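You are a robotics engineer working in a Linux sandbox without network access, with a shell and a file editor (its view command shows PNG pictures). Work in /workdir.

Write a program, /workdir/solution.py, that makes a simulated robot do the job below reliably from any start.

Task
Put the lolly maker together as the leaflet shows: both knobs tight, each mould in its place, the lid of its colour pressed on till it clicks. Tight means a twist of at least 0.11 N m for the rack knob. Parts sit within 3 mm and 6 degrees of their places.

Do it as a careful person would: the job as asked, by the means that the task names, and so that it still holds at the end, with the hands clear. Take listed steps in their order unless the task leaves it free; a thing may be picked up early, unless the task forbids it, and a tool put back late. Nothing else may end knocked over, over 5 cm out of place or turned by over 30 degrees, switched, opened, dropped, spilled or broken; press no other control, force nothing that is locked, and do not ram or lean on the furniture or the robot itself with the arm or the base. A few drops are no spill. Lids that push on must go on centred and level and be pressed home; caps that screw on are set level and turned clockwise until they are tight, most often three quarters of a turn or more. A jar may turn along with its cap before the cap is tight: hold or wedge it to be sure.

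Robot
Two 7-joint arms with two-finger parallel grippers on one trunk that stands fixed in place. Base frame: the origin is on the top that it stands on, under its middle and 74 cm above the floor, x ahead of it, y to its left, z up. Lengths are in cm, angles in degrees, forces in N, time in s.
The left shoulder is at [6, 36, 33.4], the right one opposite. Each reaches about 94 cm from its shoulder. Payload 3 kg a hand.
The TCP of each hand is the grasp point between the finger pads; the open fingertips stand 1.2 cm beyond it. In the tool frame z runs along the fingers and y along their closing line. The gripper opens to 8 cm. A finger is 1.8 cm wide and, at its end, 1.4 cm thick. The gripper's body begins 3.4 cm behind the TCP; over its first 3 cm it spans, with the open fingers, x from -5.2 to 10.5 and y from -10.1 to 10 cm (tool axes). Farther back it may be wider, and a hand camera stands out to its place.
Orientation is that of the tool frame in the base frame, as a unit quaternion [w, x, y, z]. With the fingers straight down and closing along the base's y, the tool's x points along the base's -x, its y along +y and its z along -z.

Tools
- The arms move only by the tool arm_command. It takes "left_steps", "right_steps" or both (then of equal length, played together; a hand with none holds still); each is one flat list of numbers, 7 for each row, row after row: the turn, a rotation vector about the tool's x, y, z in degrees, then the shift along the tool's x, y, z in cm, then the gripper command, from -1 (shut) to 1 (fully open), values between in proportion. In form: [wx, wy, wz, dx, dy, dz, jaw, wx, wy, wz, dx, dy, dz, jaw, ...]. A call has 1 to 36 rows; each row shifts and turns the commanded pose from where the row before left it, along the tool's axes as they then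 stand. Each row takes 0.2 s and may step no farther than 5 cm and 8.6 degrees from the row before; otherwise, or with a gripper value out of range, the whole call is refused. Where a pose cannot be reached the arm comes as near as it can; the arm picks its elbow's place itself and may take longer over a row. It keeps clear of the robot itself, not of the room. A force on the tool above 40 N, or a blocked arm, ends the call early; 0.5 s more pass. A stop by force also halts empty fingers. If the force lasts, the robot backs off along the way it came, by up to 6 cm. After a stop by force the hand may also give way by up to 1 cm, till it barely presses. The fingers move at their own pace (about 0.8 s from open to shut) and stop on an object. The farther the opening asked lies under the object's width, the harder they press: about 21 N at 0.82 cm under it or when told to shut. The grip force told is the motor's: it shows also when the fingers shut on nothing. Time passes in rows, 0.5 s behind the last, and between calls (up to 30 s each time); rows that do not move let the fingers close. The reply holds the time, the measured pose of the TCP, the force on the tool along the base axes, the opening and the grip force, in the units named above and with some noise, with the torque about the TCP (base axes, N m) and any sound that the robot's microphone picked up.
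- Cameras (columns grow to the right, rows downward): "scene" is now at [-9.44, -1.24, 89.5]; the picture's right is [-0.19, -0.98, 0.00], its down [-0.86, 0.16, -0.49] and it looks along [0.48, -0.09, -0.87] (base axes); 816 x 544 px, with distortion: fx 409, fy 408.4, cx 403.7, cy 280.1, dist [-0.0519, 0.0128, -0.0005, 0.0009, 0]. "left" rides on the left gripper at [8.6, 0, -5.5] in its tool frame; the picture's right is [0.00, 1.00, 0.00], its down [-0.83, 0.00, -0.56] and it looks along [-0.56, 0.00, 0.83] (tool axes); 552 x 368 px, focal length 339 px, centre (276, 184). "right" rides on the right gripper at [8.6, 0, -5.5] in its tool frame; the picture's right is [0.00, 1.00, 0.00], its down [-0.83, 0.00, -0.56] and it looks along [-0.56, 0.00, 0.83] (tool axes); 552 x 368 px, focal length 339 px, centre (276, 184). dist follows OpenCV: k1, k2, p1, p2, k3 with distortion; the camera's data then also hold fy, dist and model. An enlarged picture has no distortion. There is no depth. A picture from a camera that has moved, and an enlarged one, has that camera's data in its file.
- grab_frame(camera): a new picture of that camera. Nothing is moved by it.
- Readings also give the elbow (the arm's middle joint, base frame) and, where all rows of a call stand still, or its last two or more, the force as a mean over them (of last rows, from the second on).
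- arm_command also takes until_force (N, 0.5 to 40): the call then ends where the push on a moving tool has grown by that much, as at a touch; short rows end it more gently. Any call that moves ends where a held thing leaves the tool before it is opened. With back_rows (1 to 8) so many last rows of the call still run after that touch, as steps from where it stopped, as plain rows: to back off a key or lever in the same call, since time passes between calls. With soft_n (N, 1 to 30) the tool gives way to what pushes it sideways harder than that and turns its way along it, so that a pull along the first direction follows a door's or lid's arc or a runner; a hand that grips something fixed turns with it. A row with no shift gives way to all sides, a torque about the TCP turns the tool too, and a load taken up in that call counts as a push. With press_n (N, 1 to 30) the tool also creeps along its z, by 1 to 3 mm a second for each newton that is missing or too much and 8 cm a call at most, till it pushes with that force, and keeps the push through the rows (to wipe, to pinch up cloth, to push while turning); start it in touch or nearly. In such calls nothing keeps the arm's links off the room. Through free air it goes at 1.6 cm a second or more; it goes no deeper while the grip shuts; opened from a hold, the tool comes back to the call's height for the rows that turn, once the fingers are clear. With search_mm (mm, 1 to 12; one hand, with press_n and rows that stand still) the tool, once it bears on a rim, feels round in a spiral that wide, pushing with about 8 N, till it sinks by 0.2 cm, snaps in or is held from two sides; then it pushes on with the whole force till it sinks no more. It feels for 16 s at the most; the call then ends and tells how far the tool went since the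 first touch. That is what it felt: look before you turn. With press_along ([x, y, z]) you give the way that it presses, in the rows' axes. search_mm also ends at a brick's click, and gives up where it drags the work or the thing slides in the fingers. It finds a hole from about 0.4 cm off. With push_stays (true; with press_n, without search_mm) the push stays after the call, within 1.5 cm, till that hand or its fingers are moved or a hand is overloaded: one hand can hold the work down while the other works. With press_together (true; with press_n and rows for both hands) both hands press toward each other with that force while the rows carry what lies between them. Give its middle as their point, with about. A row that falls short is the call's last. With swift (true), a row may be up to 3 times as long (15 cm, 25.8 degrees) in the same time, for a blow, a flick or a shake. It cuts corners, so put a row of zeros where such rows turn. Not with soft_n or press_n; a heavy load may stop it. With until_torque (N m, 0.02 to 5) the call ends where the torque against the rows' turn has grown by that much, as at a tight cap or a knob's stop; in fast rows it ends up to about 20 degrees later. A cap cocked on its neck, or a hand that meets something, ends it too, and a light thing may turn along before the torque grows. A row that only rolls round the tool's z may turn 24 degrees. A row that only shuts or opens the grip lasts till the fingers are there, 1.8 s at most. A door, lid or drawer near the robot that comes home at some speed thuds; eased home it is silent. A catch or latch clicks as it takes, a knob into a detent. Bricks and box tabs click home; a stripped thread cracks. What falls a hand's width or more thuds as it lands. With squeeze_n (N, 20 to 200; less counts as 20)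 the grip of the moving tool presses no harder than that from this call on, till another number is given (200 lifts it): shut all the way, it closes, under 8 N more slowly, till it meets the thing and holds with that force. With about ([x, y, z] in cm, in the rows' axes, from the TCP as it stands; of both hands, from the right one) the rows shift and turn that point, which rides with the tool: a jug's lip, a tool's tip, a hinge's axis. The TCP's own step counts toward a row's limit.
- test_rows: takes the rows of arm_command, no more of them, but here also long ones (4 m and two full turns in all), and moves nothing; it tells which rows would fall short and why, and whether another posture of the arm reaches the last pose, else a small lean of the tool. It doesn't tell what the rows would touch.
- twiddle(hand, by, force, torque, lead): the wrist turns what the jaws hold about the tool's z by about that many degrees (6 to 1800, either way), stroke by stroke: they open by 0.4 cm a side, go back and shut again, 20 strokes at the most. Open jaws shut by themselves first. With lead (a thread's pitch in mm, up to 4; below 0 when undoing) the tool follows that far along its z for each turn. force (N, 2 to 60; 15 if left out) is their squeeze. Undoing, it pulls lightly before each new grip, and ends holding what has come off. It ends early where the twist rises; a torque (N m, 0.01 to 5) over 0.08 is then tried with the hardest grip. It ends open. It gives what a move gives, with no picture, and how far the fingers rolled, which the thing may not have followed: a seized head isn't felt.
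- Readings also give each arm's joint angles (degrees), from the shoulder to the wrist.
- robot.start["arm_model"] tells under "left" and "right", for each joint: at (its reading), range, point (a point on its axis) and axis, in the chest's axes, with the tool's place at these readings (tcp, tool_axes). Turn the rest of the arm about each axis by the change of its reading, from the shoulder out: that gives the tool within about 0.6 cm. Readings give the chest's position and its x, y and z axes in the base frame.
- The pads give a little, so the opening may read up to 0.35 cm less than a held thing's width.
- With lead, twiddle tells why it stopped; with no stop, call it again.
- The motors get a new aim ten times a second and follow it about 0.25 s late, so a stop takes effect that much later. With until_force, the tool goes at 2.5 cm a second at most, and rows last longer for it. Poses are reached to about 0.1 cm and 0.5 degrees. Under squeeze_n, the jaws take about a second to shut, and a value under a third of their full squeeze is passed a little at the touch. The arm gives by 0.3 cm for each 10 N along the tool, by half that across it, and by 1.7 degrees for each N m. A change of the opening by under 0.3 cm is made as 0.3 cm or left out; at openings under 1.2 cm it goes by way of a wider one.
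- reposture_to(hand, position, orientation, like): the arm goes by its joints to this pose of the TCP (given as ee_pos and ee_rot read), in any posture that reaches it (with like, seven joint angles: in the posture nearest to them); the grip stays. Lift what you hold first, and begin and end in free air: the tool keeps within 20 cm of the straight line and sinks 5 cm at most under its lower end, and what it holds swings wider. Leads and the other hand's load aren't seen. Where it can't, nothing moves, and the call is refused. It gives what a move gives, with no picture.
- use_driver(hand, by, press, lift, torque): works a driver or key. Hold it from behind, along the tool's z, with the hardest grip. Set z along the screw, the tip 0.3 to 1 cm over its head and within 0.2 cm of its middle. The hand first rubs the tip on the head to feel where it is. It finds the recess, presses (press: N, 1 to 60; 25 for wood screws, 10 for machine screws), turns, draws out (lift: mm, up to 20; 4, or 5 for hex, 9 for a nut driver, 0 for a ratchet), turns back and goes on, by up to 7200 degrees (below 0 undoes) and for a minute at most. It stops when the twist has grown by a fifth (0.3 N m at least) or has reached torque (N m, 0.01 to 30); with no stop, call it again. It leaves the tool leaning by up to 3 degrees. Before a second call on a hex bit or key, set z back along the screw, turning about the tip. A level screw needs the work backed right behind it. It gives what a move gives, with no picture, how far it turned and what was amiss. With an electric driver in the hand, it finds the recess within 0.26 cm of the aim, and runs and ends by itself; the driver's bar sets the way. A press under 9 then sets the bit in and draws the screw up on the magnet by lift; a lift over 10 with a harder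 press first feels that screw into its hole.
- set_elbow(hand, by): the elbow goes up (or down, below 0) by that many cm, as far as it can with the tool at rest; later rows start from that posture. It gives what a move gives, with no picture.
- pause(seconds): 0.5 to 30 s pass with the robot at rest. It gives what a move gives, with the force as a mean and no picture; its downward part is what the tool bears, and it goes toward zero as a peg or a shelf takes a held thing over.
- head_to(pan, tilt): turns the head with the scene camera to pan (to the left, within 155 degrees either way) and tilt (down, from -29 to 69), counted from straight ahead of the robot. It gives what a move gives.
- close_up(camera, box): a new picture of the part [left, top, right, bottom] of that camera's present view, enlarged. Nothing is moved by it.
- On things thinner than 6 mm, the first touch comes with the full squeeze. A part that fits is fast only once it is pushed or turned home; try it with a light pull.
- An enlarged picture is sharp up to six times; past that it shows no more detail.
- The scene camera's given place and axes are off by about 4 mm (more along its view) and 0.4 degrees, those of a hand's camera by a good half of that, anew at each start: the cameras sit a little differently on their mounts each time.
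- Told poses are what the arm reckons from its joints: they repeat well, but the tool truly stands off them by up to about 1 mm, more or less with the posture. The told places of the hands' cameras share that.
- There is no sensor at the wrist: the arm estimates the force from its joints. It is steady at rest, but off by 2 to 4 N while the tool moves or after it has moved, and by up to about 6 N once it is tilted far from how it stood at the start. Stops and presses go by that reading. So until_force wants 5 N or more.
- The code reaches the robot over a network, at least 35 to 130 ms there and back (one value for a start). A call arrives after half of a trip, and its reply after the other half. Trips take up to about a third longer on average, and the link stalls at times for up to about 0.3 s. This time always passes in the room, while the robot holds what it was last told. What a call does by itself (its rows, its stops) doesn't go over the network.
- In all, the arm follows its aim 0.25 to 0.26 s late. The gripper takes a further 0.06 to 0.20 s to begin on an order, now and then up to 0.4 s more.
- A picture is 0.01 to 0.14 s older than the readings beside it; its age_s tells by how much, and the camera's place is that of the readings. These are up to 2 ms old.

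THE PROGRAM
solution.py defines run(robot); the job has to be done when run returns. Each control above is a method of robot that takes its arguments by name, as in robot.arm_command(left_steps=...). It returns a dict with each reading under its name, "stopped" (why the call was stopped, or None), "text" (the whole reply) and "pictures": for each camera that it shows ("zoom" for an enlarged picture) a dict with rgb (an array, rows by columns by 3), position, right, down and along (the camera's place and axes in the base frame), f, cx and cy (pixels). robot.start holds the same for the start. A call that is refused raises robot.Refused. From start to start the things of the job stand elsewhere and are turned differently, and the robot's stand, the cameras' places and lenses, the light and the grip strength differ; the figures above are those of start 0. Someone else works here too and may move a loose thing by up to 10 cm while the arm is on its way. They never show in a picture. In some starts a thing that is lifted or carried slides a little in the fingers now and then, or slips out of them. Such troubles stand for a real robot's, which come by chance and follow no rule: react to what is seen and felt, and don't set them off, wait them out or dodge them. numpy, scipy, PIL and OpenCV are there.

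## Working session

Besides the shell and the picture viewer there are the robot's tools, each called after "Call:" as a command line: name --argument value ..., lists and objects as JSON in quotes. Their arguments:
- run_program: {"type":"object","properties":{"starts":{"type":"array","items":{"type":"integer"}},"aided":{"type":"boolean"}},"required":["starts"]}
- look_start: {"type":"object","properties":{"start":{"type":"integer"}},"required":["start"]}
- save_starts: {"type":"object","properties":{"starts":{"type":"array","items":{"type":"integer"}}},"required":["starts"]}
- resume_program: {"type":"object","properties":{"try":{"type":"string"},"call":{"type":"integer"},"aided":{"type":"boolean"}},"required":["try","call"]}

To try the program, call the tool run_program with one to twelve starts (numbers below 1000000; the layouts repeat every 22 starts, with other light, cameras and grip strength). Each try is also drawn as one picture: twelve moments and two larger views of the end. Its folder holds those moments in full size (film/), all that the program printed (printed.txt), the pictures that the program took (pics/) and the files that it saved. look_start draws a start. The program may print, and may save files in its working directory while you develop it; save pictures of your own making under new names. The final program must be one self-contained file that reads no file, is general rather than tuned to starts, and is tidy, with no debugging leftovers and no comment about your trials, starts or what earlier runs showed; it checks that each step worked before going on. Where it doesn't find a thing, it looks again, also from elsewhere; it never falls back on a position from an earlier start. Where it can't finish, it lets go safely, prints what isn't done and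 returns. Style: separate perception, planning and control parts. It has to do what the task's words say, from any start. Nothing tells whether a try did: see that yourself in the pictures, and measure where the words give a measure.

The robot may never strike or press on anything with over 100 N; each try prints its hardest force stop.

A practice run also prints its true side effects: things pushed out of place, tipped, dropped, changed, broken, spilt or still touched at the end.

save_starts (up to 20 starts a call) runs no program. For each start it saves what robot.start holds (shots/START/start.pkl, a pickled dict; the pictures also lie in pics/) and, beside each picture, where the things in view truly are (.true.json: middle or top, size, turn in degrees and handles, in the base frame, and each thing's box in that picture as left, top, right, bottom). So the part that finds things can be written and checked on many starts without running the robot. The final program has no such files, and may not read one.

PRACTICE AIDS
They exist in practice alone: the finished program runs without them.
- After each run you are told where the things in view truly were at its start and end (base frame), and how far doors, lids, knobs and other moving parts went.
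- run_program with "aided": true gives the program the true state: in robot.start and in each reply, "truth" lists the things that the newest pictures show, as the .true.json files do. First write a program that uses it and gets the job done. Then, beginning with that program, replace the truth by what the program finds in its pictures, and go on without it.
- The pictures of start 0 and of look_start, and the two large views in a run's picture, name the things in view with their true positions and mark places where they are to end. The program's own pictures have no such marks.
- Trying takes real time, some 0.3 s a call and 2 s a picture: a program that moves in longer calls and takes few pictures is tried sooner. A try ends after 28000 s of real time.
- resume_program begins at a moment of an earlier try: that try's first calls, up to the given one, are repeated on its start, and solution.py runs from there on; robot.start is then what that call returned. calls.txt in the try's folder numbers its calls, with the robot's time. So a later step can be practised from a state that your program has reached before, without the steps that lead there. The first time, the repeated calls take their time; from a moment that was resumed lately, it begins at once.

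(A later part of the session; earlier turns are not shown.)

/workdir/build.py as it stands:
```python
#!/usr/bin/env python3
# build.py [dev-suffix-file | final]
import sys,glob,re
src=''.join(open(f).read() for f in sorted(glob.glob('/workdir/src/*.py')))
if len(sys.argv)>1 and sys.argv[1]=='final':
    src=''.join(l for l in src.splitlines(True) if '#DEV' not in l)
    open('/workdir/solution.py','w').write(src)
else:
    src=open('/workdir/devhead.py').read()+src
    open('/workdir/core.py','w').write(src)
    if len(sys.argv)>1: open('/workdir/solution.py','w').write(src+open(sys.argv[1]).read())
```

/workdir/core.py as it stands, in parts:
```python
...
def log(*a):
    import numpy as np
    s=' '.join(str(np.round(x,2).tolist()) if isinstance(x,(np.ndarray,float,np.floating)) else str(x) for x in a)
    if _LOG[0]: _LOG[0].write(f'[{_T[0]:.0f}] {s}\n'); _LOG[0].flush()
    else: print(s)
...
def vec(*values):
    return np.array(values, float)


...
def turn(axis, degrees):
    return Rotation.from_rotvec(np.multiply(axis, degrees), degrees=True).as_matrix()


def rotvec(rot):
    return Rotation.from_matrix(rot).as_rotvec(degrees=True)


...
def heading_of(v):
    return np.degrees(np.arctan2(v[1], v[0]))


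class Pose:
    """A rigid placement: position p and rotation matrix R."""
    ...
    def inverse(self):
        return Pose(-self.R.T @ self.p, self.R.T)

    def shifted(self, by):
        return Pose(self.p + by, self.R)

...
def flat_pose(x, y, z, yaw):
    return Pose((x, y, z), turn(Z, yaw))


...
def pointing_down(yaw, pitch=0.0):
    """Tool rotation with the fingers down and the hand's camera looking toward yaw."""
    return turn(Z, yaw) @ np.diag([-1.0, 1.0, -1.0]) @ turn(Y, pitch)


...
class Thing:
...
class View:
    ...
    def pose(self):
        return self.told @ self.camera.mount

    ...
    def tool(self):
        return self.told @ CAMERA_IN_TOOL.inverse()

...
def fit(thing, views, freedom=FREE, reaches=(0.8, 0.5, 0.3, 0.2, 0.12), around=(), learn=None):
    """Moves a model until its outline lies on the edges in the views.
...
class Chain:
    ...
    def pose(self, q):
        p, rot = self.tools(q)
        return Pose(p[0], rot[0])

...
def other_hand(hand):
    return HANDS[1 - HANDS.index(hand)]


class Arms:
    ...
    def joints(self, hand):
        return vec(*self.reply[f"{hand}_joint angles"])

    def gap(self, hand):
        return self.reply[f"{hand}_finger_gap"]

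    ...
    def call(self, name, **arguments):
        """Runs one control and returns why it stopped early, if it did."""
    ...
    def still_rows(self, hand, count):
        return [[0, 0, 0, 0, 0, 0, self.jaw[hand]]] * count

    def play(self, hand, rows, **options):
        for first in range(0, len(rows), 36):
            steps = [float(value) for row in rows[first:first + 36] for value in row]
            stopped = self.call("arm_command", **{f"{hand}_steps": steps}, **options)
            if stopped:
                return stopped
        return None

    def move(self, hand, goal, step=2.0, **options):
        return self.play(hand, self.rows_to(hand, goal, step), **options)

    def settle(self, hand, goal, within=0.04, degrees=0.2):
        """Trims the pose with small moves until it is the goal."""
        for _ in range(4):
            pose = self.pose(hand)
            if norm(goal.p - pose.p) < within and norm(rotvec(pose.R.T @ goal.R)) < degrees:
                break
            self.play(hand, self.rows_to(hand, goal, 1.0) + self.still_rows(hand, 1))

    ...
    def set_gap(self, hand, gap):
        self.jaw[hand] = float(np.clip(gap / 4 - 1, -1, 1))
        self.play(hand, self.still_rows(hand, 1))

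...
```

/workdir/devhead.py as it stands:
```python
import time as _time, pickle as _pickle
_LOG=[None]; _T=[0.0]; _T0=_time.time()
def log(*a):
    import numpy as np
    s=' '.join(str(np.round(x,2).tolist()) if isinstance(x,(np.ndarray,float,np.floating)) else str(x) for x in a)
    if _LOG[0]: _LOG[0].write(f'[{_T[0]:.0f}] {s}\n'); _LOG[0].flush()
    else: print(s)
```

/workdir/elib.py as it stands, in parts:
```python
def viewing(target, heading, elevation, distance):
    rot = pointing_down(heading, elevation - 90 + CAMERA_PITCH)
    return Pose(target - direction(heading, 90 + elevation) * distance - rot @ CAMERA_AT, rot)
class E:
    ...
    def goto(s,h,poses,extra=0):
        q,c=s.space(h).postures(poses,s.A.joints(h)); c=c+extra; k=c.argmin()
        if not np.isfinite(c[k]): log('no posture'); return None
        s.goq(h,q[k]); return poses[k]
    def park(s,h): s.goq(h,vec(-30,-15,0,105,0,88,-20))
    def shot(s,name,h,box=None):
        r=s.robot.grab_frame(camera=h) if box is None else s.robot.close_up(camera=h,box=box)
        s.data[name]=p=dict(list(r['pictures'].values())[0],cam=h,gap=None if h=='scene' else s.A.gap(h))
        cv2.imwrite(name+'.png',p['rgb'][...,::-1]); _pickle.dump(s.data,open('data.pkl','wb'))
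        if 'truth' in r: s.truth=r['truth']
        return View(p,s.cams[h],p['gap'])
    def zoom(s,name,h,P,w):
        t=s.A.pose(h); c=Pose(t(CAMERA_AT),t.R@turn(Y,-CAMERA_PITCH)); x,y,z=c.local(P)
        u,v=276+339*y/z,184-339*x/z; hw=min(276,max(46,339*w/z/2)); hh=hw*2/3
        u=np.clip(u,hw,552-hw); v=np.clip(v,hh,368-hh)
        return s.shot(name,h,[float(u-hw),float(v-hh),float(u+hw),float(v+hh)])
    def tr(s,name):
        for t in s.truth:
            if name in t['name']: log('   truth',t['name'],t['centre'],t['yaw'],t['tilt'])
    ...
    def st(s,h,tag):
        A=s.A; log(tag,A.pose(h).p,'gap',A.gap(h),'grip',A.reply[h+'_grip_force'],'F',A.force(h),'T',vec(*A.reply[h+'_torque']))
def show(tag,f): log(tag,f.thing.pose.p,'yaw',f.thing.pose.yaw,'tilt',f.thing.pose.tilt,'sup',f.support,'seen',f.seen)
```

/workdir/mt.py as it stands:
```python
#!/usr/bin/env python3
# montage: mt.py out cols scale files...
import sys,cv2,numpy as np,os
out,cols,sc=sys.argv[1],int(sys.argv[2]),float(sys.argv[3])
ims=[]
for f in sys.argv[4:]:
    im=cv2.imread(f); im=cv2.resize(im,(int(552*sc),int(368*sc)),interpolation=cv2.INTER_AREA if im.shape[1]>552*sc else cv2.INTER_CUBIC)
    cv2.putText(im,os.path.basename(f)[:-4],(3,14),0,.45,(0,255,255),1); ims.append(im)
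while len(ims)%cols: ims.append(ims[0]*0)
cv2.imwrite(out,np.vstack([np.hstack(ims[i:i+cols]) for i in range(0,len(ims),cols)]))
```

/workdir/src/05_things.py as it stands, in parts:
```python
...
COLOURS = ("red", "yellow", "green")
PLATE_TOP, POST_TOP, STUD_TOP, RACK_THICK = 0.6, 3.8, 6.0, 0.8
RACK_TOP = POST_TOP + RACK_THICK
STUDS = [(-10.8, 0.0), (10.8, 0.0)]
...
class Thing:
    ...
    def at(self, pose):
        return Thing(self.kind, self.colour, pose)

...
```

```bash
cd /workdir && cat > e2.py <<'EOF'
def run(robot):
    e=E(robot); A=e.A; h='left'; A.jaw[h]=-1
    G=A.pose(h)
    for k,z in enumerate((.5,1,2,3,5,8)):
        A.move(h,G.shifted(z*Z),1.0); e.st(h,f'z{z}'); e.shot(f'z{k}',h); e.tr('mould rack')
EOF
cat elib.py e2.py > _e.py && ./build.py _e.py
```

```text
(no output)
```

Call:
resume_program --try "012_start0" --call 28 --aided true

```text
start 0: the program ran to its end; ended at 44 s after 12 calls; force stops 0; side effects: lolly rack is still touched; picture: runs/013_start0/film.png
truly, at the start (base frame, cm): lolly stand middle [46.5, 0.4, 3.0], turned 40.0 degrees; mould rack middle [22.3, -17.3, 2.2], turned 45.0 degrees; red lolly mould middle [28.1, -24.9, 4.1], turned 45.0 degrees; yellow lolly mould middle [47.3, -14.2, 3.3], turned 116.0 degrees; green lolly mould middle [31.0, -35.1, 4.1], turned 155.0 degrees; green lolly mould middle [18.2, -7.6, 3.3], turned -63.0 degrees; red lolly mould middle [29.1, -42.7, 1.5], turned 43.0 degrees; yellow lolly mould middle [55.4, -11.6, 3.3], turned 75.0 degrees; rack knob middle [78.0, 12.1, 1.6], turned 1.0 degrees; rack knob middle [80.3, 17.8, 1.6], turned 35.0 degrees; red lolly lid middle [70.6, 22.3, 5.5], turned 47.0 degrees; yellow lolly lid middle [71.3, 1.1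, 2.3], turned 147.0 degrees; green lolly lid middle [70.2, 32.9, 5.5], turned 47.0 degrees; green lolly lid middle [77.0, 33.0, 3.1], turned -106.0 degrees; red lolly lid middle [65.1, 27.3, 5.5], turned 47.0 degrees; yellow lolly lid middle [75.7, 27.8, 5.5], turned 47.0 degrees
truly, at the end (base frame, cm): lolly stand middle [46.5, 0.4, 3.0], turned 40.0 degrees; mould rack middle [22.3, -17.3, 9.7], turned 45.0 degrees; yellow lolly mould middle [47.3, -14.2, 3.3], turned 116.0 degrees; green lolly mould middle [31.0, -35.1, 4.1], turned 155.0 degrees; green lolly mould middle [18.2, -7.6, 3.3], turned -63.0 degrees; red lolly mould middle [29.1, -42.7, 1.5], turned 43.0 degrees; yellow lolly mould middle [55.4, -11.6, 3.3], turned 75.0 degrees; yellow lolly lid middle [71.3, 1.1, 2.3], turned 147.0 degrees; mould board middle [26.9, -21.9, 0.9], turned 45.0 degrees; lolly maker leaflet middle [24.4, 24.3, 13.3], turned 54.0 degrees
```

```bash
cd /workdir && r=$(ls -d runs/*|tail -1); grep -v 'mean force\|knob' $r/log.txt | cut -c1-160; ./mt.py v/a.png 3 .6 $r/z?.png
```

```text
[38] z0.5 [18.13, -17.28, 2.98] gap 2.72 grip 0.6 F [-0.2, 0.6, -2.2] T [-0.24, 0.0, 0.06]
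[38]    truth mould rack [22.3, -17.4, 2.2] 45.0 0
[39] z1 [18.13, -17.24, 3.62] gap 2.68 grip 21.1 F [0.2, -1.6, -2.8] T [0.21, 0.04, -0.06]
[39]    truth mould rack [22.3, -17.3, 2.8] 45.0 0
[40] z2 [18.16, -17.33, 4.55] gap 2.68 grip 20.9 F [-0.6, -0.8, -2.2] T [0.07, 0.01, -0.14]
[40]    truth mould rack [22.3, -17.4, 3.7] 45.0 0
[41] z3 [18.16, -17.32, 5.56] gap 2.68 grip 21.6 F [-1.1, -2.1, -3.6] T [0.21, -0.13, -0.15]
[41]    truth mould rack [22.3, -17.4, 4.7] 45.0 0
[42] z5 [18.07, -17.3, 7.58] gap 2.68 grip 21.5 F [-0.2, -0.8, -3.3] T [0.07, 0.07, -0.02]
[42]    truth mould rack [22.2, -17.4, 6.8] 45.0 0
[44] z8 [18.19, -17.21, 10.5] gap 2.68 grip 21.4 F [-1.3, -0.4, -1.9] T [0.02, -0.03, -0.15]
[44]    truth mould rack [22.3, -17.3, 9.7] 45.0 0
```

View /workdir/v/a.png

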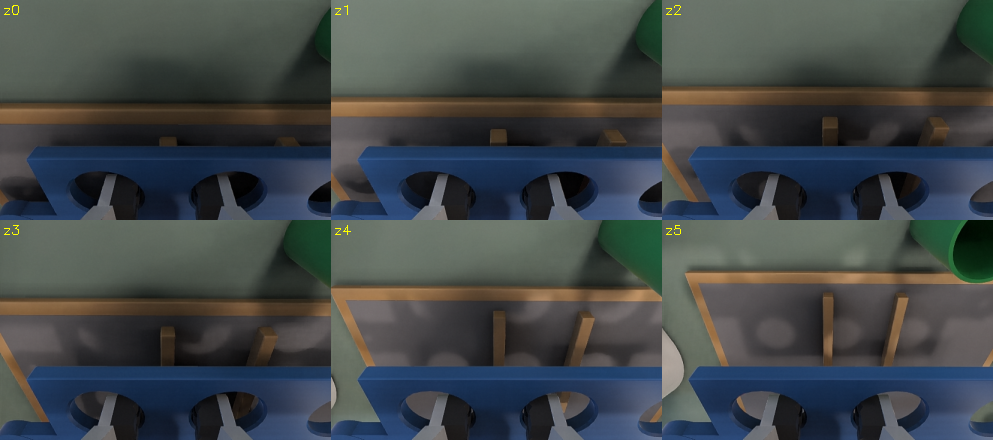

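```bash
cd /workdir && cat > e2.py <<'EOF'
def run(robot):
    e=E(robot); A=e.A; h='left'; A.jaw[h]=-1
    e.cams[h].mount=Pose((-.07,-.26,.23),turn(vec(.08,.05,-.18),1)); e.cams[h].slack=.05
    S=Thing('stand','white',flat_pose(46.35,.27,0,39.49))
    hold=Pose((-2.8,2.9,1.3),pointing_down(-90)).inverse()
    v=e.shot('held',h); R=Thing('rack','blue',v.tool@hold)
    f=fit(R,[v],(.3,.3,.3,3,3,3),(.3,.2,.12,.1)); show('held',f)
    h2=v.tool.inverse()@f.thing.pose; log('hold2',(hold.inverse()@h2).p,rotvec((hold.inverse()@h2).R))
    P=e.goto(h,[S.pose@flat_pose(0,0,13,y)@hold.inverse() for y in (0,180)]).shifted(-6.5*Z)
    A.move(h,P); A.settle(h,P); e.shot('over',h); e.st(h,'over'); log('want',P.p)
    e.shot('sc','scene',[300,205,426,289])
    A.move(h,P.shifted(-3*Z),0.3,until_force=6); e.st(h,'on studs'); log('want',P.p-2.7*Z)
    e.shot('on',h); e.tr('mould rack'); e.tr('stand')
    A.set_gap(h,4.2); A.move(h,P.shifted(8*Z)); e.shot('after',h); e.tr('mould rack'); e.tr('stand')
EOF
cat elib.py e2.py > _e.py && ./build.py _e.py
```

```text
(no output)
```

Call:
resume_program --try "013_start0" --call 40 --aided true

```text
start 0: the program ran to its end; ended at 57 s after 14 calls; force stops 0; side effects: none; picture: runs/014_start0/film.png
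truly, at the start (base frame, cm): lolly stand middle [46.5, 0.4, 3.0], turned 40.0 degrees; mould rack middle [22.3, -17.3, 2.2], turned 45.0 degrees; red lolly mould middle [28.1, -24.9, 4.1], turned 45.0 degrees; yellow lolly mould middle [47.3, -14.2, 3.3], turned 116.0 degrees; green lolly mould middle [31.0, -35.1, 4.1], turned 155.0 degrees; green lolly mould middle [18.2, -7.6, 3.3], turned -63.0 degrees; red lolly mould middle [29.1, -42.7, 1.5], turned 43.0 degrees; yellow lolly mould middle [55.4, -11.6, 3.3], turned 75.0 degrees; rack knob middle [78.0, 12.1, 1.6], turned 1.0 degrees; rack knob middle [80.3, 17.8, 1.6], turned 35.0 degrees; red lolly lid middle [70.6, 22.3, 5.5], turned 47.0 degrees; yellow lolly lid middle [71.3, 1.1, 2.3], turned 147.0 degrees; green lolly lid middle [70.2, 32.9, 5.5], turned 47.0 degrees; green lolly lid middle [77.0, 33.0, 3.1], turned -106.0 degrees; red lolly lid middle [65.1, 27.3, 5.5], turned 47.0 degrees; yellow lolly lid middle [75.7, 27.8, 5.5], turned 47.0 degrees
truly, at the end (base frame, cm): lolly stand middle [46.5, 0.4, 3.0], turned 40.0 degrees; mould rack middle [46.4, 0.4, 4.4], turned 40.0 degrees; red lolly mould middle [28.1, -24.9, 4.1], turned 45.0 degrees; yellow lolly mould middle [47.3, -14.2, 3.3], turned 116.0 degrees; green lolly mould middle [31.0, -35.1, 4.1], turned 155.0 degrees; green lolly mould middle [18.2, -7.6, 3.3], turned -63.0 degrees; red lolly mould middle [29.1, -42.7, 1.5], turned 43.0 degrees; yellow lolly mould middle [55.4, -11.6, 3.3], turned 75.0 degrees; rack knob middle [80.3, 17.8, 1.6], turned 35.0 degrees; yellow lolly lid middle [71.3, 1.1, 2.3], turned 147.0 degrees; lolly maker leaflet middle [24.4, 24.3, 13.3], turned 54.0 degrees; mould board middle [26.9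, -21.9, 0.9], turned 45.0 degrees; lid board middle [70.6, 22.3, 2.8], turned 47.0 degrees
```

```bash
cd /workdir && r=$(ls -d runs/*|tail -1); grep -v 'mean force\|knob' $r/log.txt | cut -c1-160; ./mt.py v/a.png 2 .8 $r/{over,sc,on,after}.png
```

```text
[0] held [22.22, -17.44, 9.09] yaw 44.85 tilt 0.16 sup 0.0 seen 0.29
[0] hold2 [-0.0, -0.0, 0.0] [0.0, -0.0, 0.0]
[51] over [42.4, 0.68, 7.78] gap 2.68 grip 21.0 F [0.0, 0.2, -1.6] T [0.02, 0.1, 0.14]
[51] want [42.34, 0.73, 7.8]
[54] on studs [42.31, 0.78, 4.8] gap 2.68 grip 20.9 F [0.4, -0.2, -0.8] T [0.05, 0.2, 0.2]
[54] want [42.34, 0.73, 5.1]
[54]    truth mould rack [46.4, 0.4, 4.5] 40.0 0
[54]    truth lolly stand [46.5, 0.4, 3.0] 40.0 0
[57]    truth mould rack [46.4, 0.4, 4.4] 40.0 0
[57]    truth lolly stand [46.5, 0.4, 3.0] 40.0 0
```

View /workdir/v/a.png

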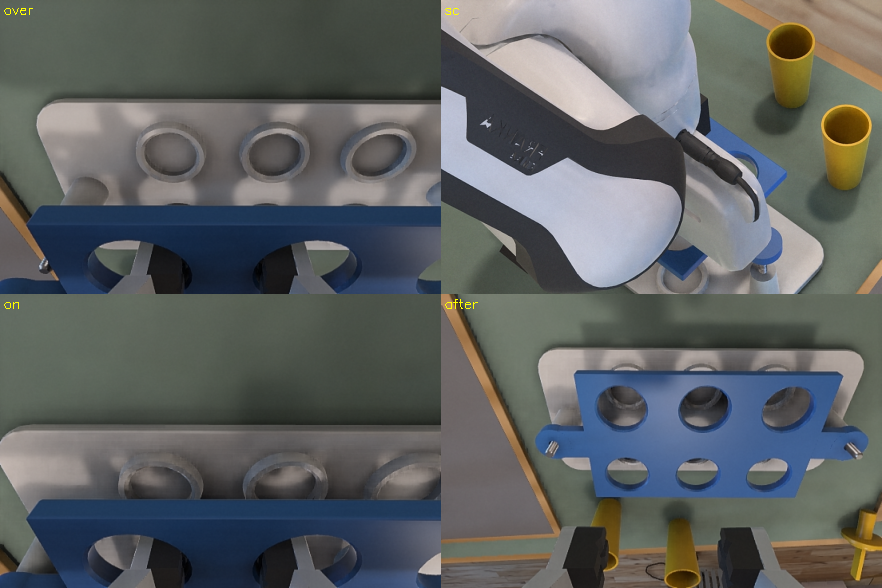

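```bash
cd /workdir && sed -i 's/PLATE_TOP, POST_TOP, STUD_TOP, RACK_THICK = 0.6, 3.8/PLATE_TOP, POST_TOP, STUD_TOP, RACK_THICK = 0.6, 4.0/' src/05_things.py && cat >> elib.py <<'EOF'
def grab(e,h,t,zt,yaws,name,gap,lean=0):
    A=e.A; vs=[]
    A.set_gap(h,gap)
    G=e.goto(h,[Pose(t.pose.p+(zt+9)*Z,pointing_down(y)) for y in yaws])
    vs.append(e.zoom(name+'_a',h,t.centre,12))
    A.move(h,G.shifted(-5.5*Z)); vs.append(e.zoom(name+'_b',h,t.centre,12))
    f=fit(t,vs,(3,3,.1,1,1,1),(.5,.3,.2,.12,.1)); show(name,f); t=f.thing
    G=Pose(t.pose.p+zt*Z,G.R)
    A.move(h,G.shifted(2.5*Z)); A.move(h,G,1.0,until_force=8); A.settle(h,G); e.st(h,'down')
    A.set_gap(h,0); e.st(h,'shut')
    A.move(h,G.shifted(10*Z)); e.st(h,'lifted')
    v=e.shot(name+'_held',h); hold=G.inverse()@t.pose
    f=fit(t.at(v.tool@hold),[v],(.3,.3,.3,3,3,3),(.3,.2,.12,.1)); show('held',f)
    h2=v.tool.inverse()@f.thing.pose; log('hold2',(hold.inverse()@h2).p,rotvec((hold.inverse()@h2).R))
    return hold
EOF
cat > e2.py <<'EOF'
def run(robot):
    e=E(robot); A=e.A; h='left'
    e.cams[h].mount=Pose((-.07,-.26,.23),turn(vec(.08,.05,-.18),1)); e.cams[h].slack=.05
    S=Thing('stand','white',flat_pose(46.35,.27,0,39.49))
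    for i,(x,y) in enumerate(((77.9,12.0),(80.2,17.7))):
        hold=grab(e,h,Thing('knob','blue',flat_pose(x,y,.8,0)),1.4,range(0,360,30),f'k{i}',4.5)
        top=S.pose((*STUDS[i],6.0))
        P=e.goto(h,[Pose(top+9*Z,pointing_down(y)) for y in range(0,360,30)])
        P=Pose(top+1.4*Z,P.R)
        A.move(h,P.shifted(.6*Z)); A.settle(h,P.shifted(.6*Z)); e.shot(f'over{i}',h)
        A.move(h,P.shifted(-.8*Z),0.2,until_force=5); e.st(h,'on stud'); log('touch at',P.p); e.tr('knob')
        for k in range(4):
            r=robot.twiddle(hand=h,by=1800,lead=1.0,torque=0.2); A.reply=r; _T[0]=r['t']
            log([l for l in r['text'].split('\n') if not l.startswith(('left_','right_','chest','head','t:'))]); e.st(h,'twiddled'); e.shot(f'tw{i}{k}',h); e.tr('knob'); e.tr('stand')
            if r['stopped']: break
        A.jaw[h]=A.gap(h)/4-1; A.set_gap(h,4.5); A.move(h,A.pose(h).shifted(8*Z)); e.shot(f'after{i}',h); e.tr('knob')
        break
EOF
cat elib.py e2.py > _e.py && ./build.py _e.py
```

```text
(no output)
```

Call:
resume_program --try "014_start0" --call 54 --aided true

```text
start 0: the program crashed; ended at 58 s after 2 calls; force stops 0; side effects: none; picture: runs/015_start0/film.png
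truly, at the start (base frame, cm): lolly stand middle [46.5, 0.4, 3.0], turned 40.0 degrees; mould rack middle [22.3, -17.3, 2.2], turned 45.0 degrees; red lolly mould middle [28.1, -24.9, 4.1], turned 45.0 degrees; yellow lolly mould middle [47.3, -14.2, 3.3], turned 116.0 degrees; green lolly mould middle [31.0, -35.1, 4.1], turned 155.0 degrees; green lolly mould middle [18.2, -7.6, 3.3], turned -63.0 degrees; red lolly mould middle [29.1, -42.7, 1.5], turned 43.0 degrees; yellow lolly mould middle [55.4, -11.6, 3.3], turned 75.0 degrees; rack knob middle [78.0, 12.1, 1.6], turned 1.0 degrees; rack knob middle [80.3, 17.8, 1.6], turned 35.0 degrees; red lolly lid middle [70.6, 22.3, 5.5], turned 47.0 degrees; yellow lolly lid middle [71.3, 1.1, 2.3], turned 147.0 degrees; green lolly lid middle [70.2, 32.9, 5.5], turned 47.0 degrees; green lolly lid middle [77.0, 33.0, 3.1], turned -106.0 degrees; red lolly lid middle [65.1, 27.3, 5.5], turned 47.0 degrees; yellow lolly lid middle [75.7, 27.8, 5.5], turned 47.0 degrees
truly, at the end (base frame, cm): lolly stand middle [46.5, 0.4, 3.0], turned 40.0 degrees; mould rack middle [46.4, 0.4, 4.4], turned 40.0 degrees; red lolly mould middle [28.1, -24.9, 4.1], turned 45.0 degrees; yellow lolly mould middle [47.3, -14.2, 3.3], turned 116.0 degrees; green lolly mould middle [31.0, -35.1, 4.1], turned 155.0 degrees; green lolly mould middle [18.2, -7.6, 3.3], turned -63.0 degrees; red lolly mould middle [29.1, -42.7, 1.5], turned 43.0 degrees; yellow lolly mould middle [55.4, -11.6, 3.3], turned 75.0 degrees; rack knob middle [80.3, 17.8, 1.6], turned 35.0 degrees; yellow lolly lid middle [71.3, 1.1, 2.3], turned 147.0 degrees; lolly maker leaflet middle [24.4, 24.3, 13.3], turned 54.0 degrees; mould board middle [26.9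, -21.9, 0.9], turned 45.0 degrees; lid board middle [70.6, 22.3, 2.8], turned 47.0 degrees
Traceback (most recent call last):
  File "solution.py", line 910, in run
    hold=grab(e,h,Thing('knob','blue',flat_pose(x,y,.8,0)),1.4,range(0,360,30),f'k{i}',4.5)
  File "solution.py", line 895, in grab
    A.move(h,G.shifted(-5.5*Z)); vs.append(e.zoom(name+'_b',h,t.centre,12))
             ^^^^^^^^^
AttributeError: 'NoneType' object has no attribute 'shifted'
```

```bash
cd /workdir && r=$(ls -d runs/*|tail -1); grep -v 'mean force' $r/log.txt | cut -c1-420; ./mt.py v/a.png 3 .7 $r/{k0_a,k0_b,k0_held,over0,tw00,after0}.png
```

```text
[58] no posture[ WARN:0@0.018] global loadsave.cpp:275 findDecoder imread_('runs/015_start0/k0_b.png'): can't open/read file: check file path/integrity
Traceback (most recent call last):
  File "/workdir/./mt.py", line 7, in <module>
    im=cv2.imread(f); im=cv2.resize(im,(int(552*sc),int(368*sc)),interpolation=cv2.INTER_AREA if im.shape[1]>552*sc else cv2.INTER_CUBIC)
                                                                                                 ^^^^^^^^
AttributeError: 'NoneType' object has no attribute 'shape'
```

View /workdir/v/a.png

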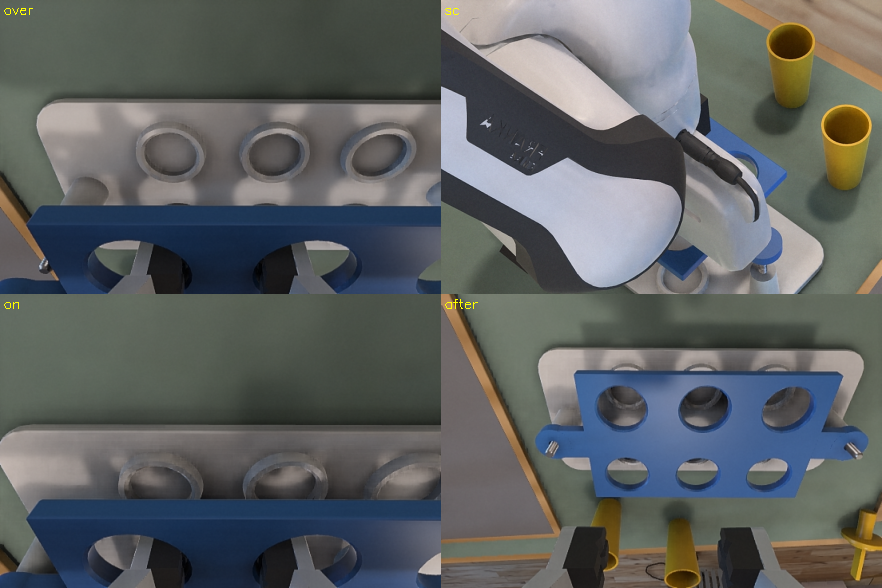

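```bash
cd /workdir && sed -i 's/zt+9/zt+12/; s/G.shifted(-5.5\*Z)/G.shifted(-8.5*Z)/' elib.py && sed -i 's/1.4,range(0,360,30)/1.4,(137,-43)/' e2.py && cat elib.py e2.py > _e.py && ./build.py _e.py
```

```text
(no output)
```

Call:
resume_program --try "014_start0" --call 54 --aided true

```text
start 0: the program ran to its end; ended at 246 s after 29 calls; force stops 0; side effects: none; picture: runs/016_start0/film.png
truly, at the start (base frame, cm): lolly stand middle [46.5, 0.4, 3.0], turned 40.0 degrees; mould rack middle [22.3, -17.3, 2.2], turned 45.0 degrees; red lolly mould middle [28.1, -24.9, 4.1], turned 45.0 degrees; yellow lolly mould middle [47.3, -14.2, 3.3], turned 116.0 degrees; green lolly mould middle [31.0, -35.1, 4.1], turned 155.0 degrees; green lolly mould middle [18.2, -7.6, 3.3], turned -63.0 degrees; red lolly mould middle [29.1, -42.7, 1.5], turned 43.0 degrees; yellow lolly mould middle [55.4, -11.6, 3.3], turned 75.0 degrees; rack knob middle [78.0, 12.1, 1.6], turned 1.0 degrees; rack knob middle [80.3, 17.8, 1.6], turned 35.0 degrees; red lolly lid middle [70.6, 22.3, 5.5], turned 47.0 degrees; yellow lolly lid middle [71.3, 1.1, 2.3], turned 147.0 degrees; green lolly lid middle [70.2, 32.9, 5.5], turned 47.0 degrees; green lolly lid middle [77.0, 33.0, 3.1], turned -106.0 degrees; red lolly lid middle [65.1, 27.3, 5.5], turned 47.0 degrees; yellow lolly lid middle [75.7, 27.8, 5.5], turned 47.0 degrees
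truly, at the end (base frame, cm): lolly stand middle [48.1, -9.6, 3.0], turned -20.0 degrees; mould rack middle [48.0, -9.6, 4.4], turned -20.0 degrees; red lolly mould middle [28.1, -24.9, 4.1], turned 45.0 degrees; yellow lolly mould middle [46.1, -17.0, 3.3], turned 147.0 degrees; green lolly mould middle [31.0, -35.1, 4.1], turned 155.0 degrees; green lolly mould middle [18.2, -7.6, 3.3], turned -63.0 degrees; red lolly mould middle [29.1, -42.7, 1.5], turned 43.0 degrees; yellow lolly mould middle [53.8, -19.4, 3.3], turned 52.0 degrees; rack knob middle [37.9, -6.0, 5.5], turned 41.0 degrees; rack knob middle [80.3, 17.8, 1.6], turned 35.0 degrees; mould board middle [26.9, -21.9, 0.9], turned 45.0 degrees; lolly maker leaflet middle [24.4, 24.3, 13.3], turned 54.0 degrees; lid board middle [70.6, 22.3, 2.8], turned 47.0 degrees
```

```bash
cd /workdir && r=$(ls -d runs/*|tail -1); grep -v 'mean force' $r/log.txt | cut -c1-520; ./mt.py v/a.png 3 .7 $r/{k0_a,k0_b,k0_held,over0,tw00,after0}.png
```

```text
[63] k0 [77.8, 12.09, 0.79] yaw -0.05 tilt 0.25 sup 0.69 seen 1.0
[70] down [77.75, 12.05, 2.25] gap 4.48 grip 0.0 F [-1.6, -0.8, -0.7] T [0.13, -0.11, 0.15]
[71] shut [77.74, 12.05, 2.23] gap 2.64 grip 21.2 F [-1.4, -0.7, -0.6] T [0.14, -0.12, 0.15]
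[72] lifted [77.73, 12.14, 12.06] gap 2.64 grip 21.6 F [-1.5, -0.6, -0.8] T [0.13, -0.25, -0.07]
[72] held [77.85, 11.94, 10.73] yaw -0.28 tilt 0.15 sup 1.0 seen 0.22
[72] hold2 [0.12, -0.09, 0.18] [0.13, 0.17, -0.02]
[79]     arm_command STOP stopped in row 5 (left hand): the force on the tool changed by as much as was asked; the commanded pose now lies on the row's line, as far along as the tool got {'stopped in row 5 (left hand)': "the force on the tool changed by as much as was asked; the commanded pose now lies on the row's line, as far along as the tool got"}
[79] on stud [38.03, -6.58, 7.35] gap 2.6 grip 21.0 F [-0.4, -1.0, -0.4] T [0.09, -0.09, 0.13]
[79] touch at [38.02, -6.6, 7.4]
[79]    truth rack knob [38.1, -6.7, 7.3] -54.0 0
[79]    truth rack knob [80.3, 17.8, 1.6] 35.0 0
[141] ['fingers rolled: 1090.0', 'strokes: 7']
[141] twiddled [37.93, -6.33, 7.19] gap 4.08 grip 0.0 F [-1.0, -1.2, -1.5] T [0.03, -0.2, 0.0]
[141]    truth rack knob [38.0, -6.4, 5.9] -68.0 0
[141]    truth rack knob [80.3, 17.8, 1.6] 35.0 0
[141]    truth lolly stand [46.5, 0.3, 3.0] 38.0 0
[200] ['fingers rolled: 900.0', 'strokes: 6']
[200] twiddled [37.89, -6.04, 7.04] gap 4.04 grip 0.1 F [-0.2, -2.2, -1.2] T [0.2, -0.04, 0.0]
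[200]    truth rack knob [38.0, -6.0, 5.6] 103.0 0
[200]    truth rack knob [80.3, 17.8, 1.6] 35.0 0
[200]    truth lolly stand [46.6, 0.4, 3.0] 37.0 0
[244] ['fingers rolled: 376.0', 'strokes: 5', 'stopped: the twist at the wrist rose to the torque asked for']
[244] twiddled [37.77, -6.02, 6.92] gap 3.84 grip 0.0 F [-0.5, 0.0, -1.4] T [0.12, 0.03, 0.08]
[244]    truth rack knob [37.9, -6.0, 5.5] 41.0 0
[244]    truth rack knob [80.3, 17.8, 1.6] 35.0 0
[244]    truth lolly stand [48.1, -9.6, 3.0] -20.0 0
[246]    truth rack knob [37.9, -6.0, 5.5] 41.0 0
[246]    truth rack knob [80.3, 17.8, 1.6] 35.0 0
```

View /workdir/v/a.png

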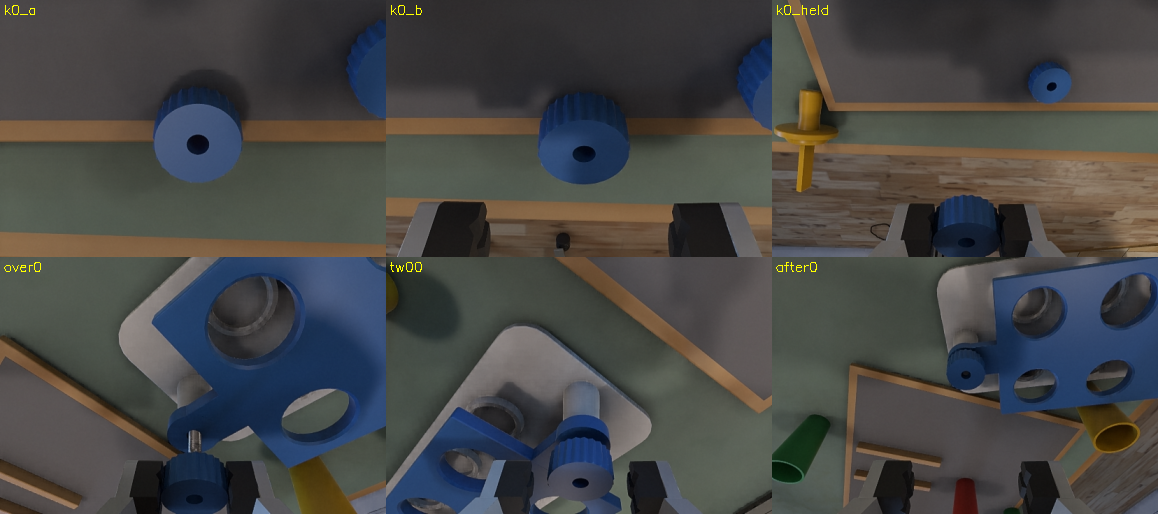

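```bash
cd /workdir && cat > e2.py <<'EOF'
def run(robot):
    e=E(robot); A=e.A; h='left'
    e.cams[h].mount=Pose((-.07,-.26,.23),turn(vec(.08,.05,-.18),1)); e.cams[h].slack=.05
    S=Thing('stand','white',flat_pose(46.35,.27,0,39.49))
    for i,(x,y) in enumerate(((77.9,12.0),(80.2,17.7))):
        hold=grab(e,h,Thing('knob','blue',flat_pose(x,y,.8,0)),1.4,(137,-43),f'k{i}',4.5)
        top=S.pose((*STUDS[i],6.0))
        P=e.goto(h,[Pose(top+9*Z,pointing_down(y)) for y in range(0,360,30)])
        P=Pose(top+1.4*Z,P.R)
        A.move(h,P.shifted(.6*Z)); A.settle(h,P.shifted(.6*Z))
        A.move(h,P.shifted(-.8*Z),0.2,until_force=5); e.st(h,'on stud'); log('touch at',P.p); e.shot(f'over{i}',h); e.tr('knob')
        A.set_gap(h,4.0); A.move(h,A.pose(h).shifted(6*Z)); e.shot(f'after{i}',h); e.tr('knob'); e.tr('stand')
    A.set_gap('right',4.0)
    for i,h in ((1,'left'),(0,'right')):
        o=other_hand(h)
        at=S.pose((*STUDS[i],0)); far=S.pose((*STUDS[1-i],0)); hd=heading_of(at-far)
        if i==1:
            e.goto(h,[Pose(at+14*Z,pointing_down(hd+180))]); e.goto(o,[Pose(far+14*Z,pointing_down(hd))])
        else:
            A.move(o,Pose(far+14*Z,pointing_down(hd))); A.move(h,Pose(at+14*Z,pointing_down(hd+180)))
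        A.move(o,Pose(far+7*Z,pointing_down(hd))); A.move(o,Pose(far+4.1*Z,pointing_down(hd)),1,until_force=8); A.set_gap(o,0); e.st(o,'holding')
        G=Pose(at+6.35*Z,pointing_down(hd+180))
        A.move(h,G.shifted(2.5*Z)); A.move(h,G,1,until_force=8); e.shot(f'ready{i}',h); log('joints',A.joints(h))
        for k in range(8):
            t0=_time.time()
            r=robot.twiddle(hand=h,by=720,lead=1.0,torque=0.25); A.reply=r; _T[0]=r['t']
            log([l for l in r['text'].split('\n') if not l.startswith(('left_','right_','chest','head','t:'))],'real',_time.time()-t0,'j7',A.joints(h)[6]); e.st(h,'twiddled'); e.st(o,'  holder'); e.shot(f'tw{i}{k}',h)
            log([(t['centre'],t['yaw']) for t in e.truth if 'knob' in t['name'] or 'stand' in t['name']])
            if r['stopped']: break
        A.jaw[h]=A.gap(h)/4-1; A.set_gap(h,4.0); A.move(h,A.pose(h).shifted(8*Z)); A.set_gap(o,4.0); A.move(o,A.pose(o).shifted(9*Z)); e.shot(f'done{i}',h)
EOF
cat elib.py e2.py > _e.py && ./build.py _e.py
```

```text
(no output)
```

Call:
resume_program --try "014_start0" --call 54 --aided true

```text
start 0: the program ran to its end; ended at 474 s after 96 calls; force stops 0; side effects: none; picture: runs/017_start0/film.png
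truly, at the start (base frame, cm): lolly stand middle [46.5, 0.4, 3.0], turned 40.0 degrees; mould rack middle [22.3, -17.3, 2.2], turned 45.0 degrees; red lolly mould middle [28.1, -24.9, 4.1], turned 45.0 degrees; yellow lolly mould middle [47.3, -14.2, 3.3], turned 116.0 degrees; green lolly mould middle [31.0, -35.1, 4.1], turned 155.0 degrees; green lolly mould middle [18.2, -7.6, 3.3], turned -63.0 degrees; red lolly mould middle [29.1, -42.7, 1.5], turned 43.0 degrees; yellow lolly mould middle [55.4, -11.6, 3.3], turned 75.0 degrees; rack knob middle [78.0, 12.1, 1.6], turned 1.0 degrees; rack knob middle [80.3, 17.8, 1.6], turned 35.0 degrees; red lolly lid middle [70.6, 22.3, 5.5], turned 47.0 degrees; yellow lolly lid middle [71.3, 1.1, 2.3], turned 147.0 degrees; green lolly lid middle [70.2, 32.9, 5.5], turned 47.0 degrees; green lolly lid middle [77.0, 33.0, 3.1], turned -106.0 degrees; red lolly lid middle [65.1, 27.3, 5.5], turned 47.0 degrees; yellow lolly lid middle [75.7, 27.8, 5.5], turned 47.0 degrees
truly, at the end (base frame, cm): lolly stand middle [46.4, 0.2, 3.0], turned 40.0 degrees; mould rack middle [46.4, 0.2, 4.4], turned 40.0 degrees; red lolly mould middle [28.1, -24.9, 4.1], turned 45.0 degrees; yellow lolly mould middle [47.3, -14.2, 3.3], turned 116.0 degrees; green lolly mould middle [31.0, -35.1, 4.1], turned 155.0 degrees; green lolly mould middle [18.2, -7.6, 3.3], turned -63.0 degrees; red lolly mould middle [29.1, -42.7, 1.5], turned 43.0 degrees; yellow lolly mould middle [55.4, -11.6, 3.3], turned 75.0 degrees; rack knob middle [38.1, -6.8, 5.5], turned -82.0 degrees; rack knob middle [54.6, 7.1, 5.5], turned 7.0 degrees; yellow lolly lid middle [71.3, 1.1, 2.3], turned 147.0 degrees; green lolly lid middle [70.2, 32.9,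 5.5], turned 47.0 degrees; red lolly lid middle [65.1, 27.3, 5.5], turned 47.0 degrees; mould board middle [26.9, -21.9, 0.9], turned 45.0 degrees; lid board middle [70.6, 22.3, 2.8], turned 47.0 degrees; lolly maker leaflet middle [24.4, 24.3, 13.3], turned 54.0 degrees
```

```bash
cd /workdir && r=$(ls -d runs/*|tail -1); grep -v 'mean force\|down\|lifted\|shut' $r/log.txt | cut -c1-200; ./mt.py v/a.png 3 .7 $r/{over0,after0,after1,ready1,done1,done0}.png
```

```text
[63] k0 [77.79, 12.11, 0.77] yaw -0.04 tilt 0.21 sup 0.69 seen 1.0
[72] held [77.71, 12.04, 10.58] yaw -0.09 tilt 0.05 sup 0.0 seen 0.24
[72] hold2 [-0.0, 0.0, -0.0] [-0.0, -0.0, -0.0]
[83]     arm_command STOP stopped in row 7 (left hand): the force on the tool changed by as much as was asked; the commanded pose now lies on the row's line, as far along as the tool got {'stopped in 
[83] on stud [38.08, -6.56, 7.22] gap 2.64 grip 21.1 F [-0.3, -1.2, 1.2] T [0.11, -0.09, 0.1]
[83] touch at [38.02, -6.6, 7.4]
[83]    truth rack knob [38.2, -6.7, 6.7] -46.0 0
[83]    truth rack knob [80.3, 17.8, 1.6] 35.0 0
[85]    truth rack knob [38.2, -6.5, 6.1] -46.0 0
[85]    truth rack knob [80.3, 17.8, 1.6] 35.0 0
[85]    truth lolly stand [46.5, 0.4, 3.0] 40.0 0
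[92] k1 [80.15, 17.67, 0.77] yaw -0.16 tilt 0.1 sup 0.69 seen 1.0
[102] held [80.24, 17.54, 10.84] yaw -0.65 tilt 0.15 sup 1.0 seen 0.2
[102] hold2 [0.11, -0.08, 0.16] [0.31, -0.03, -0.29]
[109]     arm_command STOP stopped in row 6 (left hand): the force on the tool changed by as much as was asked; the commanded pose now lies on the row's line, as far along as the tool got {'stopped in
[109] on stud [54.68, 7.18, 7.21] gap 2.56 grip 21.1 F [-1.0, -0.5, -0.5] T [0.0, -0.11, 0.09]
[109] touch at [54.68, 7.14, 7.4]
[109]    truth rack knob [54.8, 7.2, 6.5] 16.0 0
[112]    truth rack knob [54.8, 7.2, 6.1] 14.0 0
[112]    truth lolly stand [46.5, 0.3, 3.0] 40.0 0
[121]     posture differs [33.21, 1.99, 9.23, 149.98, -0.68, 28.05, 3.55] [19.9, 2.1, 22.3, 149.9, -2.2, 28.0, 4.9]
[126] holding [38.01, -6.61, 4.14] gap 2.6 grip 21.0 F [-0.4, 0.6, -1.8] T [0.1, -0.07, -0.28]
[129] joints [15.5, 29.8, 14.3, 123.0, -14.9, 28.5, -99.5]
[178] ['fingers rolled: 720.0', 'strokes: 6'] real 79.71 j7 -92.3
[178] twiddled [54.57, 7.13, 6.18] gap 3.88 grip 0.0 F [0.2, -0.8, -0.4] T [0.12, 0.0, 0.08]
[178]   holder [38.01, -6.61, 4.14] gap 2.6 grip 21.3 F [1.3, 1.0, 0.2] T [-0.12, 0.27, -0.18]
[178] [([46.4, 0.3, 3.0], 40.0), ([54.7, 7.2, 5.9], 16.0)]
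[227] ['fingers rolled: 720.0', 'strokes: 6'] real 81.81 j7 -89.8
[227] twiddled [54.5, 7.2, 6.05] gap 3.88 grip 0.1 F [-0.7, -0.8, -0.5] T [0.08, -0.11, 0.01]
[227]   holder [38.01, -6.61, 4.13] gap 2.6 grip 21.4 F [0.0, 1.6, 0.4] T [-0.17, 0.1, -0.13]
[227] [([46.4, 0.4, 3.0], 40.0), ([54.7, 7.3, 5.7], 16.0)]
[277] ['fingers rolled: 720.0', 'strokes: 6'] real 98.9 j7 -89.9
[277] twiddled [54.68, 7.22, 6.05] gap 3.88 grip 0.0 F [-0.8, -0.8, 0.1] T [0.08, -0.11, 0.09]
[277]   holder [38.04, -6.59, 4.08] gap 2.6 grip 20.8 F [-1.1, 1.9, -0.6] T [-0.11, 0.1, -0.01]
[277] [([46.4, 0.2, 3.0], 39.0), ([54.7, 7.1, 5.6], 14.0)]
[289] ['fingers rolled: 2.0', 'strokes: 2', 'stopped: the twist at the wrist rose to the torque asked for'] real 30.25 j7 -97.4
[289] twiddled [54.71, 7.21, 6.05] gap 3.88 grip 0.0 F [-0.4, 1.5, -0.3] T [-0.1, 0.03, 0.09]
[289]   holder [38.03, -6.6, 4.09] gap 2.6 grip 21.5 F [-0.1, 1.7, -0.7] T [-0.37, 0.25, -0.06]
[289] [([46.3, 0.3, 3.0], 40.0), ([54.6, 7.2, 5.6], 7.0)]
[300] holding [54.71, 7.21, 4.12] gap 2.56 grip 20.8 F [-1.5, -0.1, -0.5] T [0.11, -0.13, 0.09]
[302] joints [22.9, 16.2, 16.5, 148.5, -16.1, 16.6, 15.0]
[353] ['fingers rolled: 720.0', 'strokes: 6'] real 136.44 j7 -0.5
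[353] twiddled [38.06, -6.75, 6.2] gap 4.12 grip 0.1 F [-0.4, 1.8, -0.6] T [-0.04, 0.05, -0.2]
[353]   holder [54.67, 7.19, 4.12] gap 2.56 grip 20.8 F [-2.2, 1.6, 0.0] T [-0.13, 0.0, 0.05]
[353] [([46.3, 0.2, 3.0], 40.0), ([38.1, -6.7, 5.9], -47.0), ([54.6, 7.1, 5.5], 7.0)]
[403] ['fingers rolled: 720.0', 'strokes: 6'] real 120.91 j7 -1.7
[403] twiddled [38.1, -6.83, 6.18] gap 4.12 grip 0.1 F [-1.0, 0.3, -1.8] T [0.16, 0.08, -0.25]
[403]   holder [54.69, 7.19, 4.12] gap 2.56 grip 21.2 F [-0.7, 0.2, -0.7] T [0.02, -0.06, 0.14]
[403] [([46.4, 0.2, 3.0], 40.0), ([38.1, -6.8, 5.7], -47.0), ([54.6, 7.1, 5.5], 7.0)]
[453] ['fingers rolled: 720.0', 'strokes: 6'] real 129.05 j7 -2.7
[453] twiddled [38.1, -6.8, 6.23] gap 4.08 grip 0.1 F [-2.5, 1.5, -0.8] T [0.27, -0.16, -0.19]
[453]   holder [54.67, 7.18, 4.12] gap 2.56 grip 21.5 F [0.2, 1.3, 0.2] T [0.0, 0.15, 0.14]
[453] [([46.4, 0.2, 3.0], 40.0), ([38.1, -6.8, 5.6], -43.0), ([54.6, 7.1, 5.5], 7.0)]
[469] ['fingers rolled: 61.0', 'strokes: 2', 'stopped: the twist at the wrist rose to the torque asked for'] real 48.9 j7 4.4
[469] twiddled [38.12, -6.76, 6.21] gap 4.08 grip 0.1 F [-1.0, 0.5, -0.3] T [-0.03, -0.1, -0.12]
[469]   holder [54.67, 7.19, 4.12] gap 2.56 grip 20.8 F [1.0, -0.3, -0.1] T [-0.07, 0.14, 0.02]
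[469] [([46.4, 0.2, 3.0], 40.0), ([38.1, -6.8, 5.5], -82.0), ([54.6, 7.1, 5.5], 7.0)]
```

```bash
cd /workdir
ls -l --time-style=full-iso runs/008_start*/pics | grep -v json | awk '{print $1,$7,$9}' | head -50
cat > e2.py <<'EOF'
def run(robot):
    e=E(robot); A=e.A; h='left'; t0=_time.time()
    e.cams[h].mount=Pose((-.07,-.26,.23),turn(vec(.08,.05,-.18),1)); e.cams[h].slack=.05
    S=Thing('stand','white',flat_pose(46.28,.1,0,39.6))
    e.park('right')
    R=Thing('rack','blue',S.pose.shifted(4*Z))
    e.goto(h,[viewing(R.pose.p,hd,75,26) for hd in (130,-50)]); v=e.zoom('rack',h,R.pose.p,28)
    f=fit(R,[v],(3,3,.02,.02,.02,40),(.5,.3,.2,.1,.1)); show('rack',f); R=f.thing
    hold=grab(e,h,Thing('mould','yellow',flat_pose(55.3,-11.7,0,0)),6.0,(-70,110),'m',5.5); log('real',_time.time()-t0)
    seat=R.pose((0,2.9,0))*(1,1,0)
    P=e.goto(h,[Pose(seat+17*Z,pointing_down(y+39.6)) for y in (45,135,225,315)])
    A.move(h,Pose(seat+11.6*Z,P.R)); A.settle(h,Pose(seat+11.6*Z,P.R)); e.shot('mover',h)
    A.move(h,Pose(seat+6.3*Z,P.R),1,until_force=6); e.st(h,'mould in'); e.shot('min',h); e.tr('yellow lolly mould')
    A.set_gap(h,4.6); A.move(h,Pose(seat+17*Z,P.R)); e.shot('mafter',h); e.tr('yellow lolly mould'); e.tr('stand'); log('real',_time.time()-t0)
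    hold=grab(e,h,Thing('lid','yellow',flat_pose(75.55,27.7,6.2,47)),2.2,(47,227,137,-43),'l',3.5); e.tr('yellow lolly lid')
    P=e.goto(h,[Pose(seat+19*Z,pointing_down(y+39.6)) for y in (45,135,225,315)])
    A.move(h,Pose(seat+15*Z,P.R)); A.settle(h,Pose(seat+15*Z,P.R)); e.shot('lover',h)
    A.move(h,Pose(seat+10.8*Z,P.R)); A.move(h,Pose(seat+8.5*Z,P.R),.3,until_force=5); e.st(h,'lid touch'); e.shot('ltouch',h); e.tr('yellow lolly lid')
    for F in (10,20,28):
        A.play(h,A.still_rows(h,6),press_n=F); e.st(h,f'pressed {F}'); e.shot(f'lp{F}',h); e.tr('yellow lolly lid')
    A.set_gap(h,3.5); A.move(h,Pose(seat+15*Z,P.R)); e.shot('lafter',h); e.tr('yellow lolly lid'); e.tr('stand'); log('real',_time.time()-t0)
EOF
cat elib.py e2.py > _e.py && ./build.py _e.py
```

```text
runs/008_start14/pics:  
total  
-rw-r--r-- 00:00:00.000000000 000_left.png
-rw-r--r-- 00:00:00.000000000 000_right.png
-rw-r--r-- 00:00:00.000000000 000_scene.png
-rw-r--r-- 00:00:00.000000000 005_right.png
  
runs/008_start17/pics:  
total  
-rw-r--r-- 00:00:00.000000000 000_left.png
-rw-r--r-- 00:00:00.000000000 000_right.png
-rw-r--r-- 00:00:00.000000000 000_scene.png
-rw-r--r-- 00:00:00.000000000 005_right.png
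  
runs/008_start3/pics:  
total  
-rw-r--r-- 00:00:00.000000000 000_left.png
-rw-r--r-- 00:00:00.000000000 000_right.png
-rw-r--r-- 00:00:00.000000000 000_scene.png
-rw-r--r-- 00:00:00.000000000 005_right.png
  
runs/008_start9/pics:  
total  
-rw-r--r-- 00:00:00.000000000 000_left.png
-rw-r--r-- 00:00:00.000000000 000_right.png
-rw-r--r-- 00:00:00.000000000 000_scene.png
-rw-r--r-- 00:00:00.000000000 005_right.png
```

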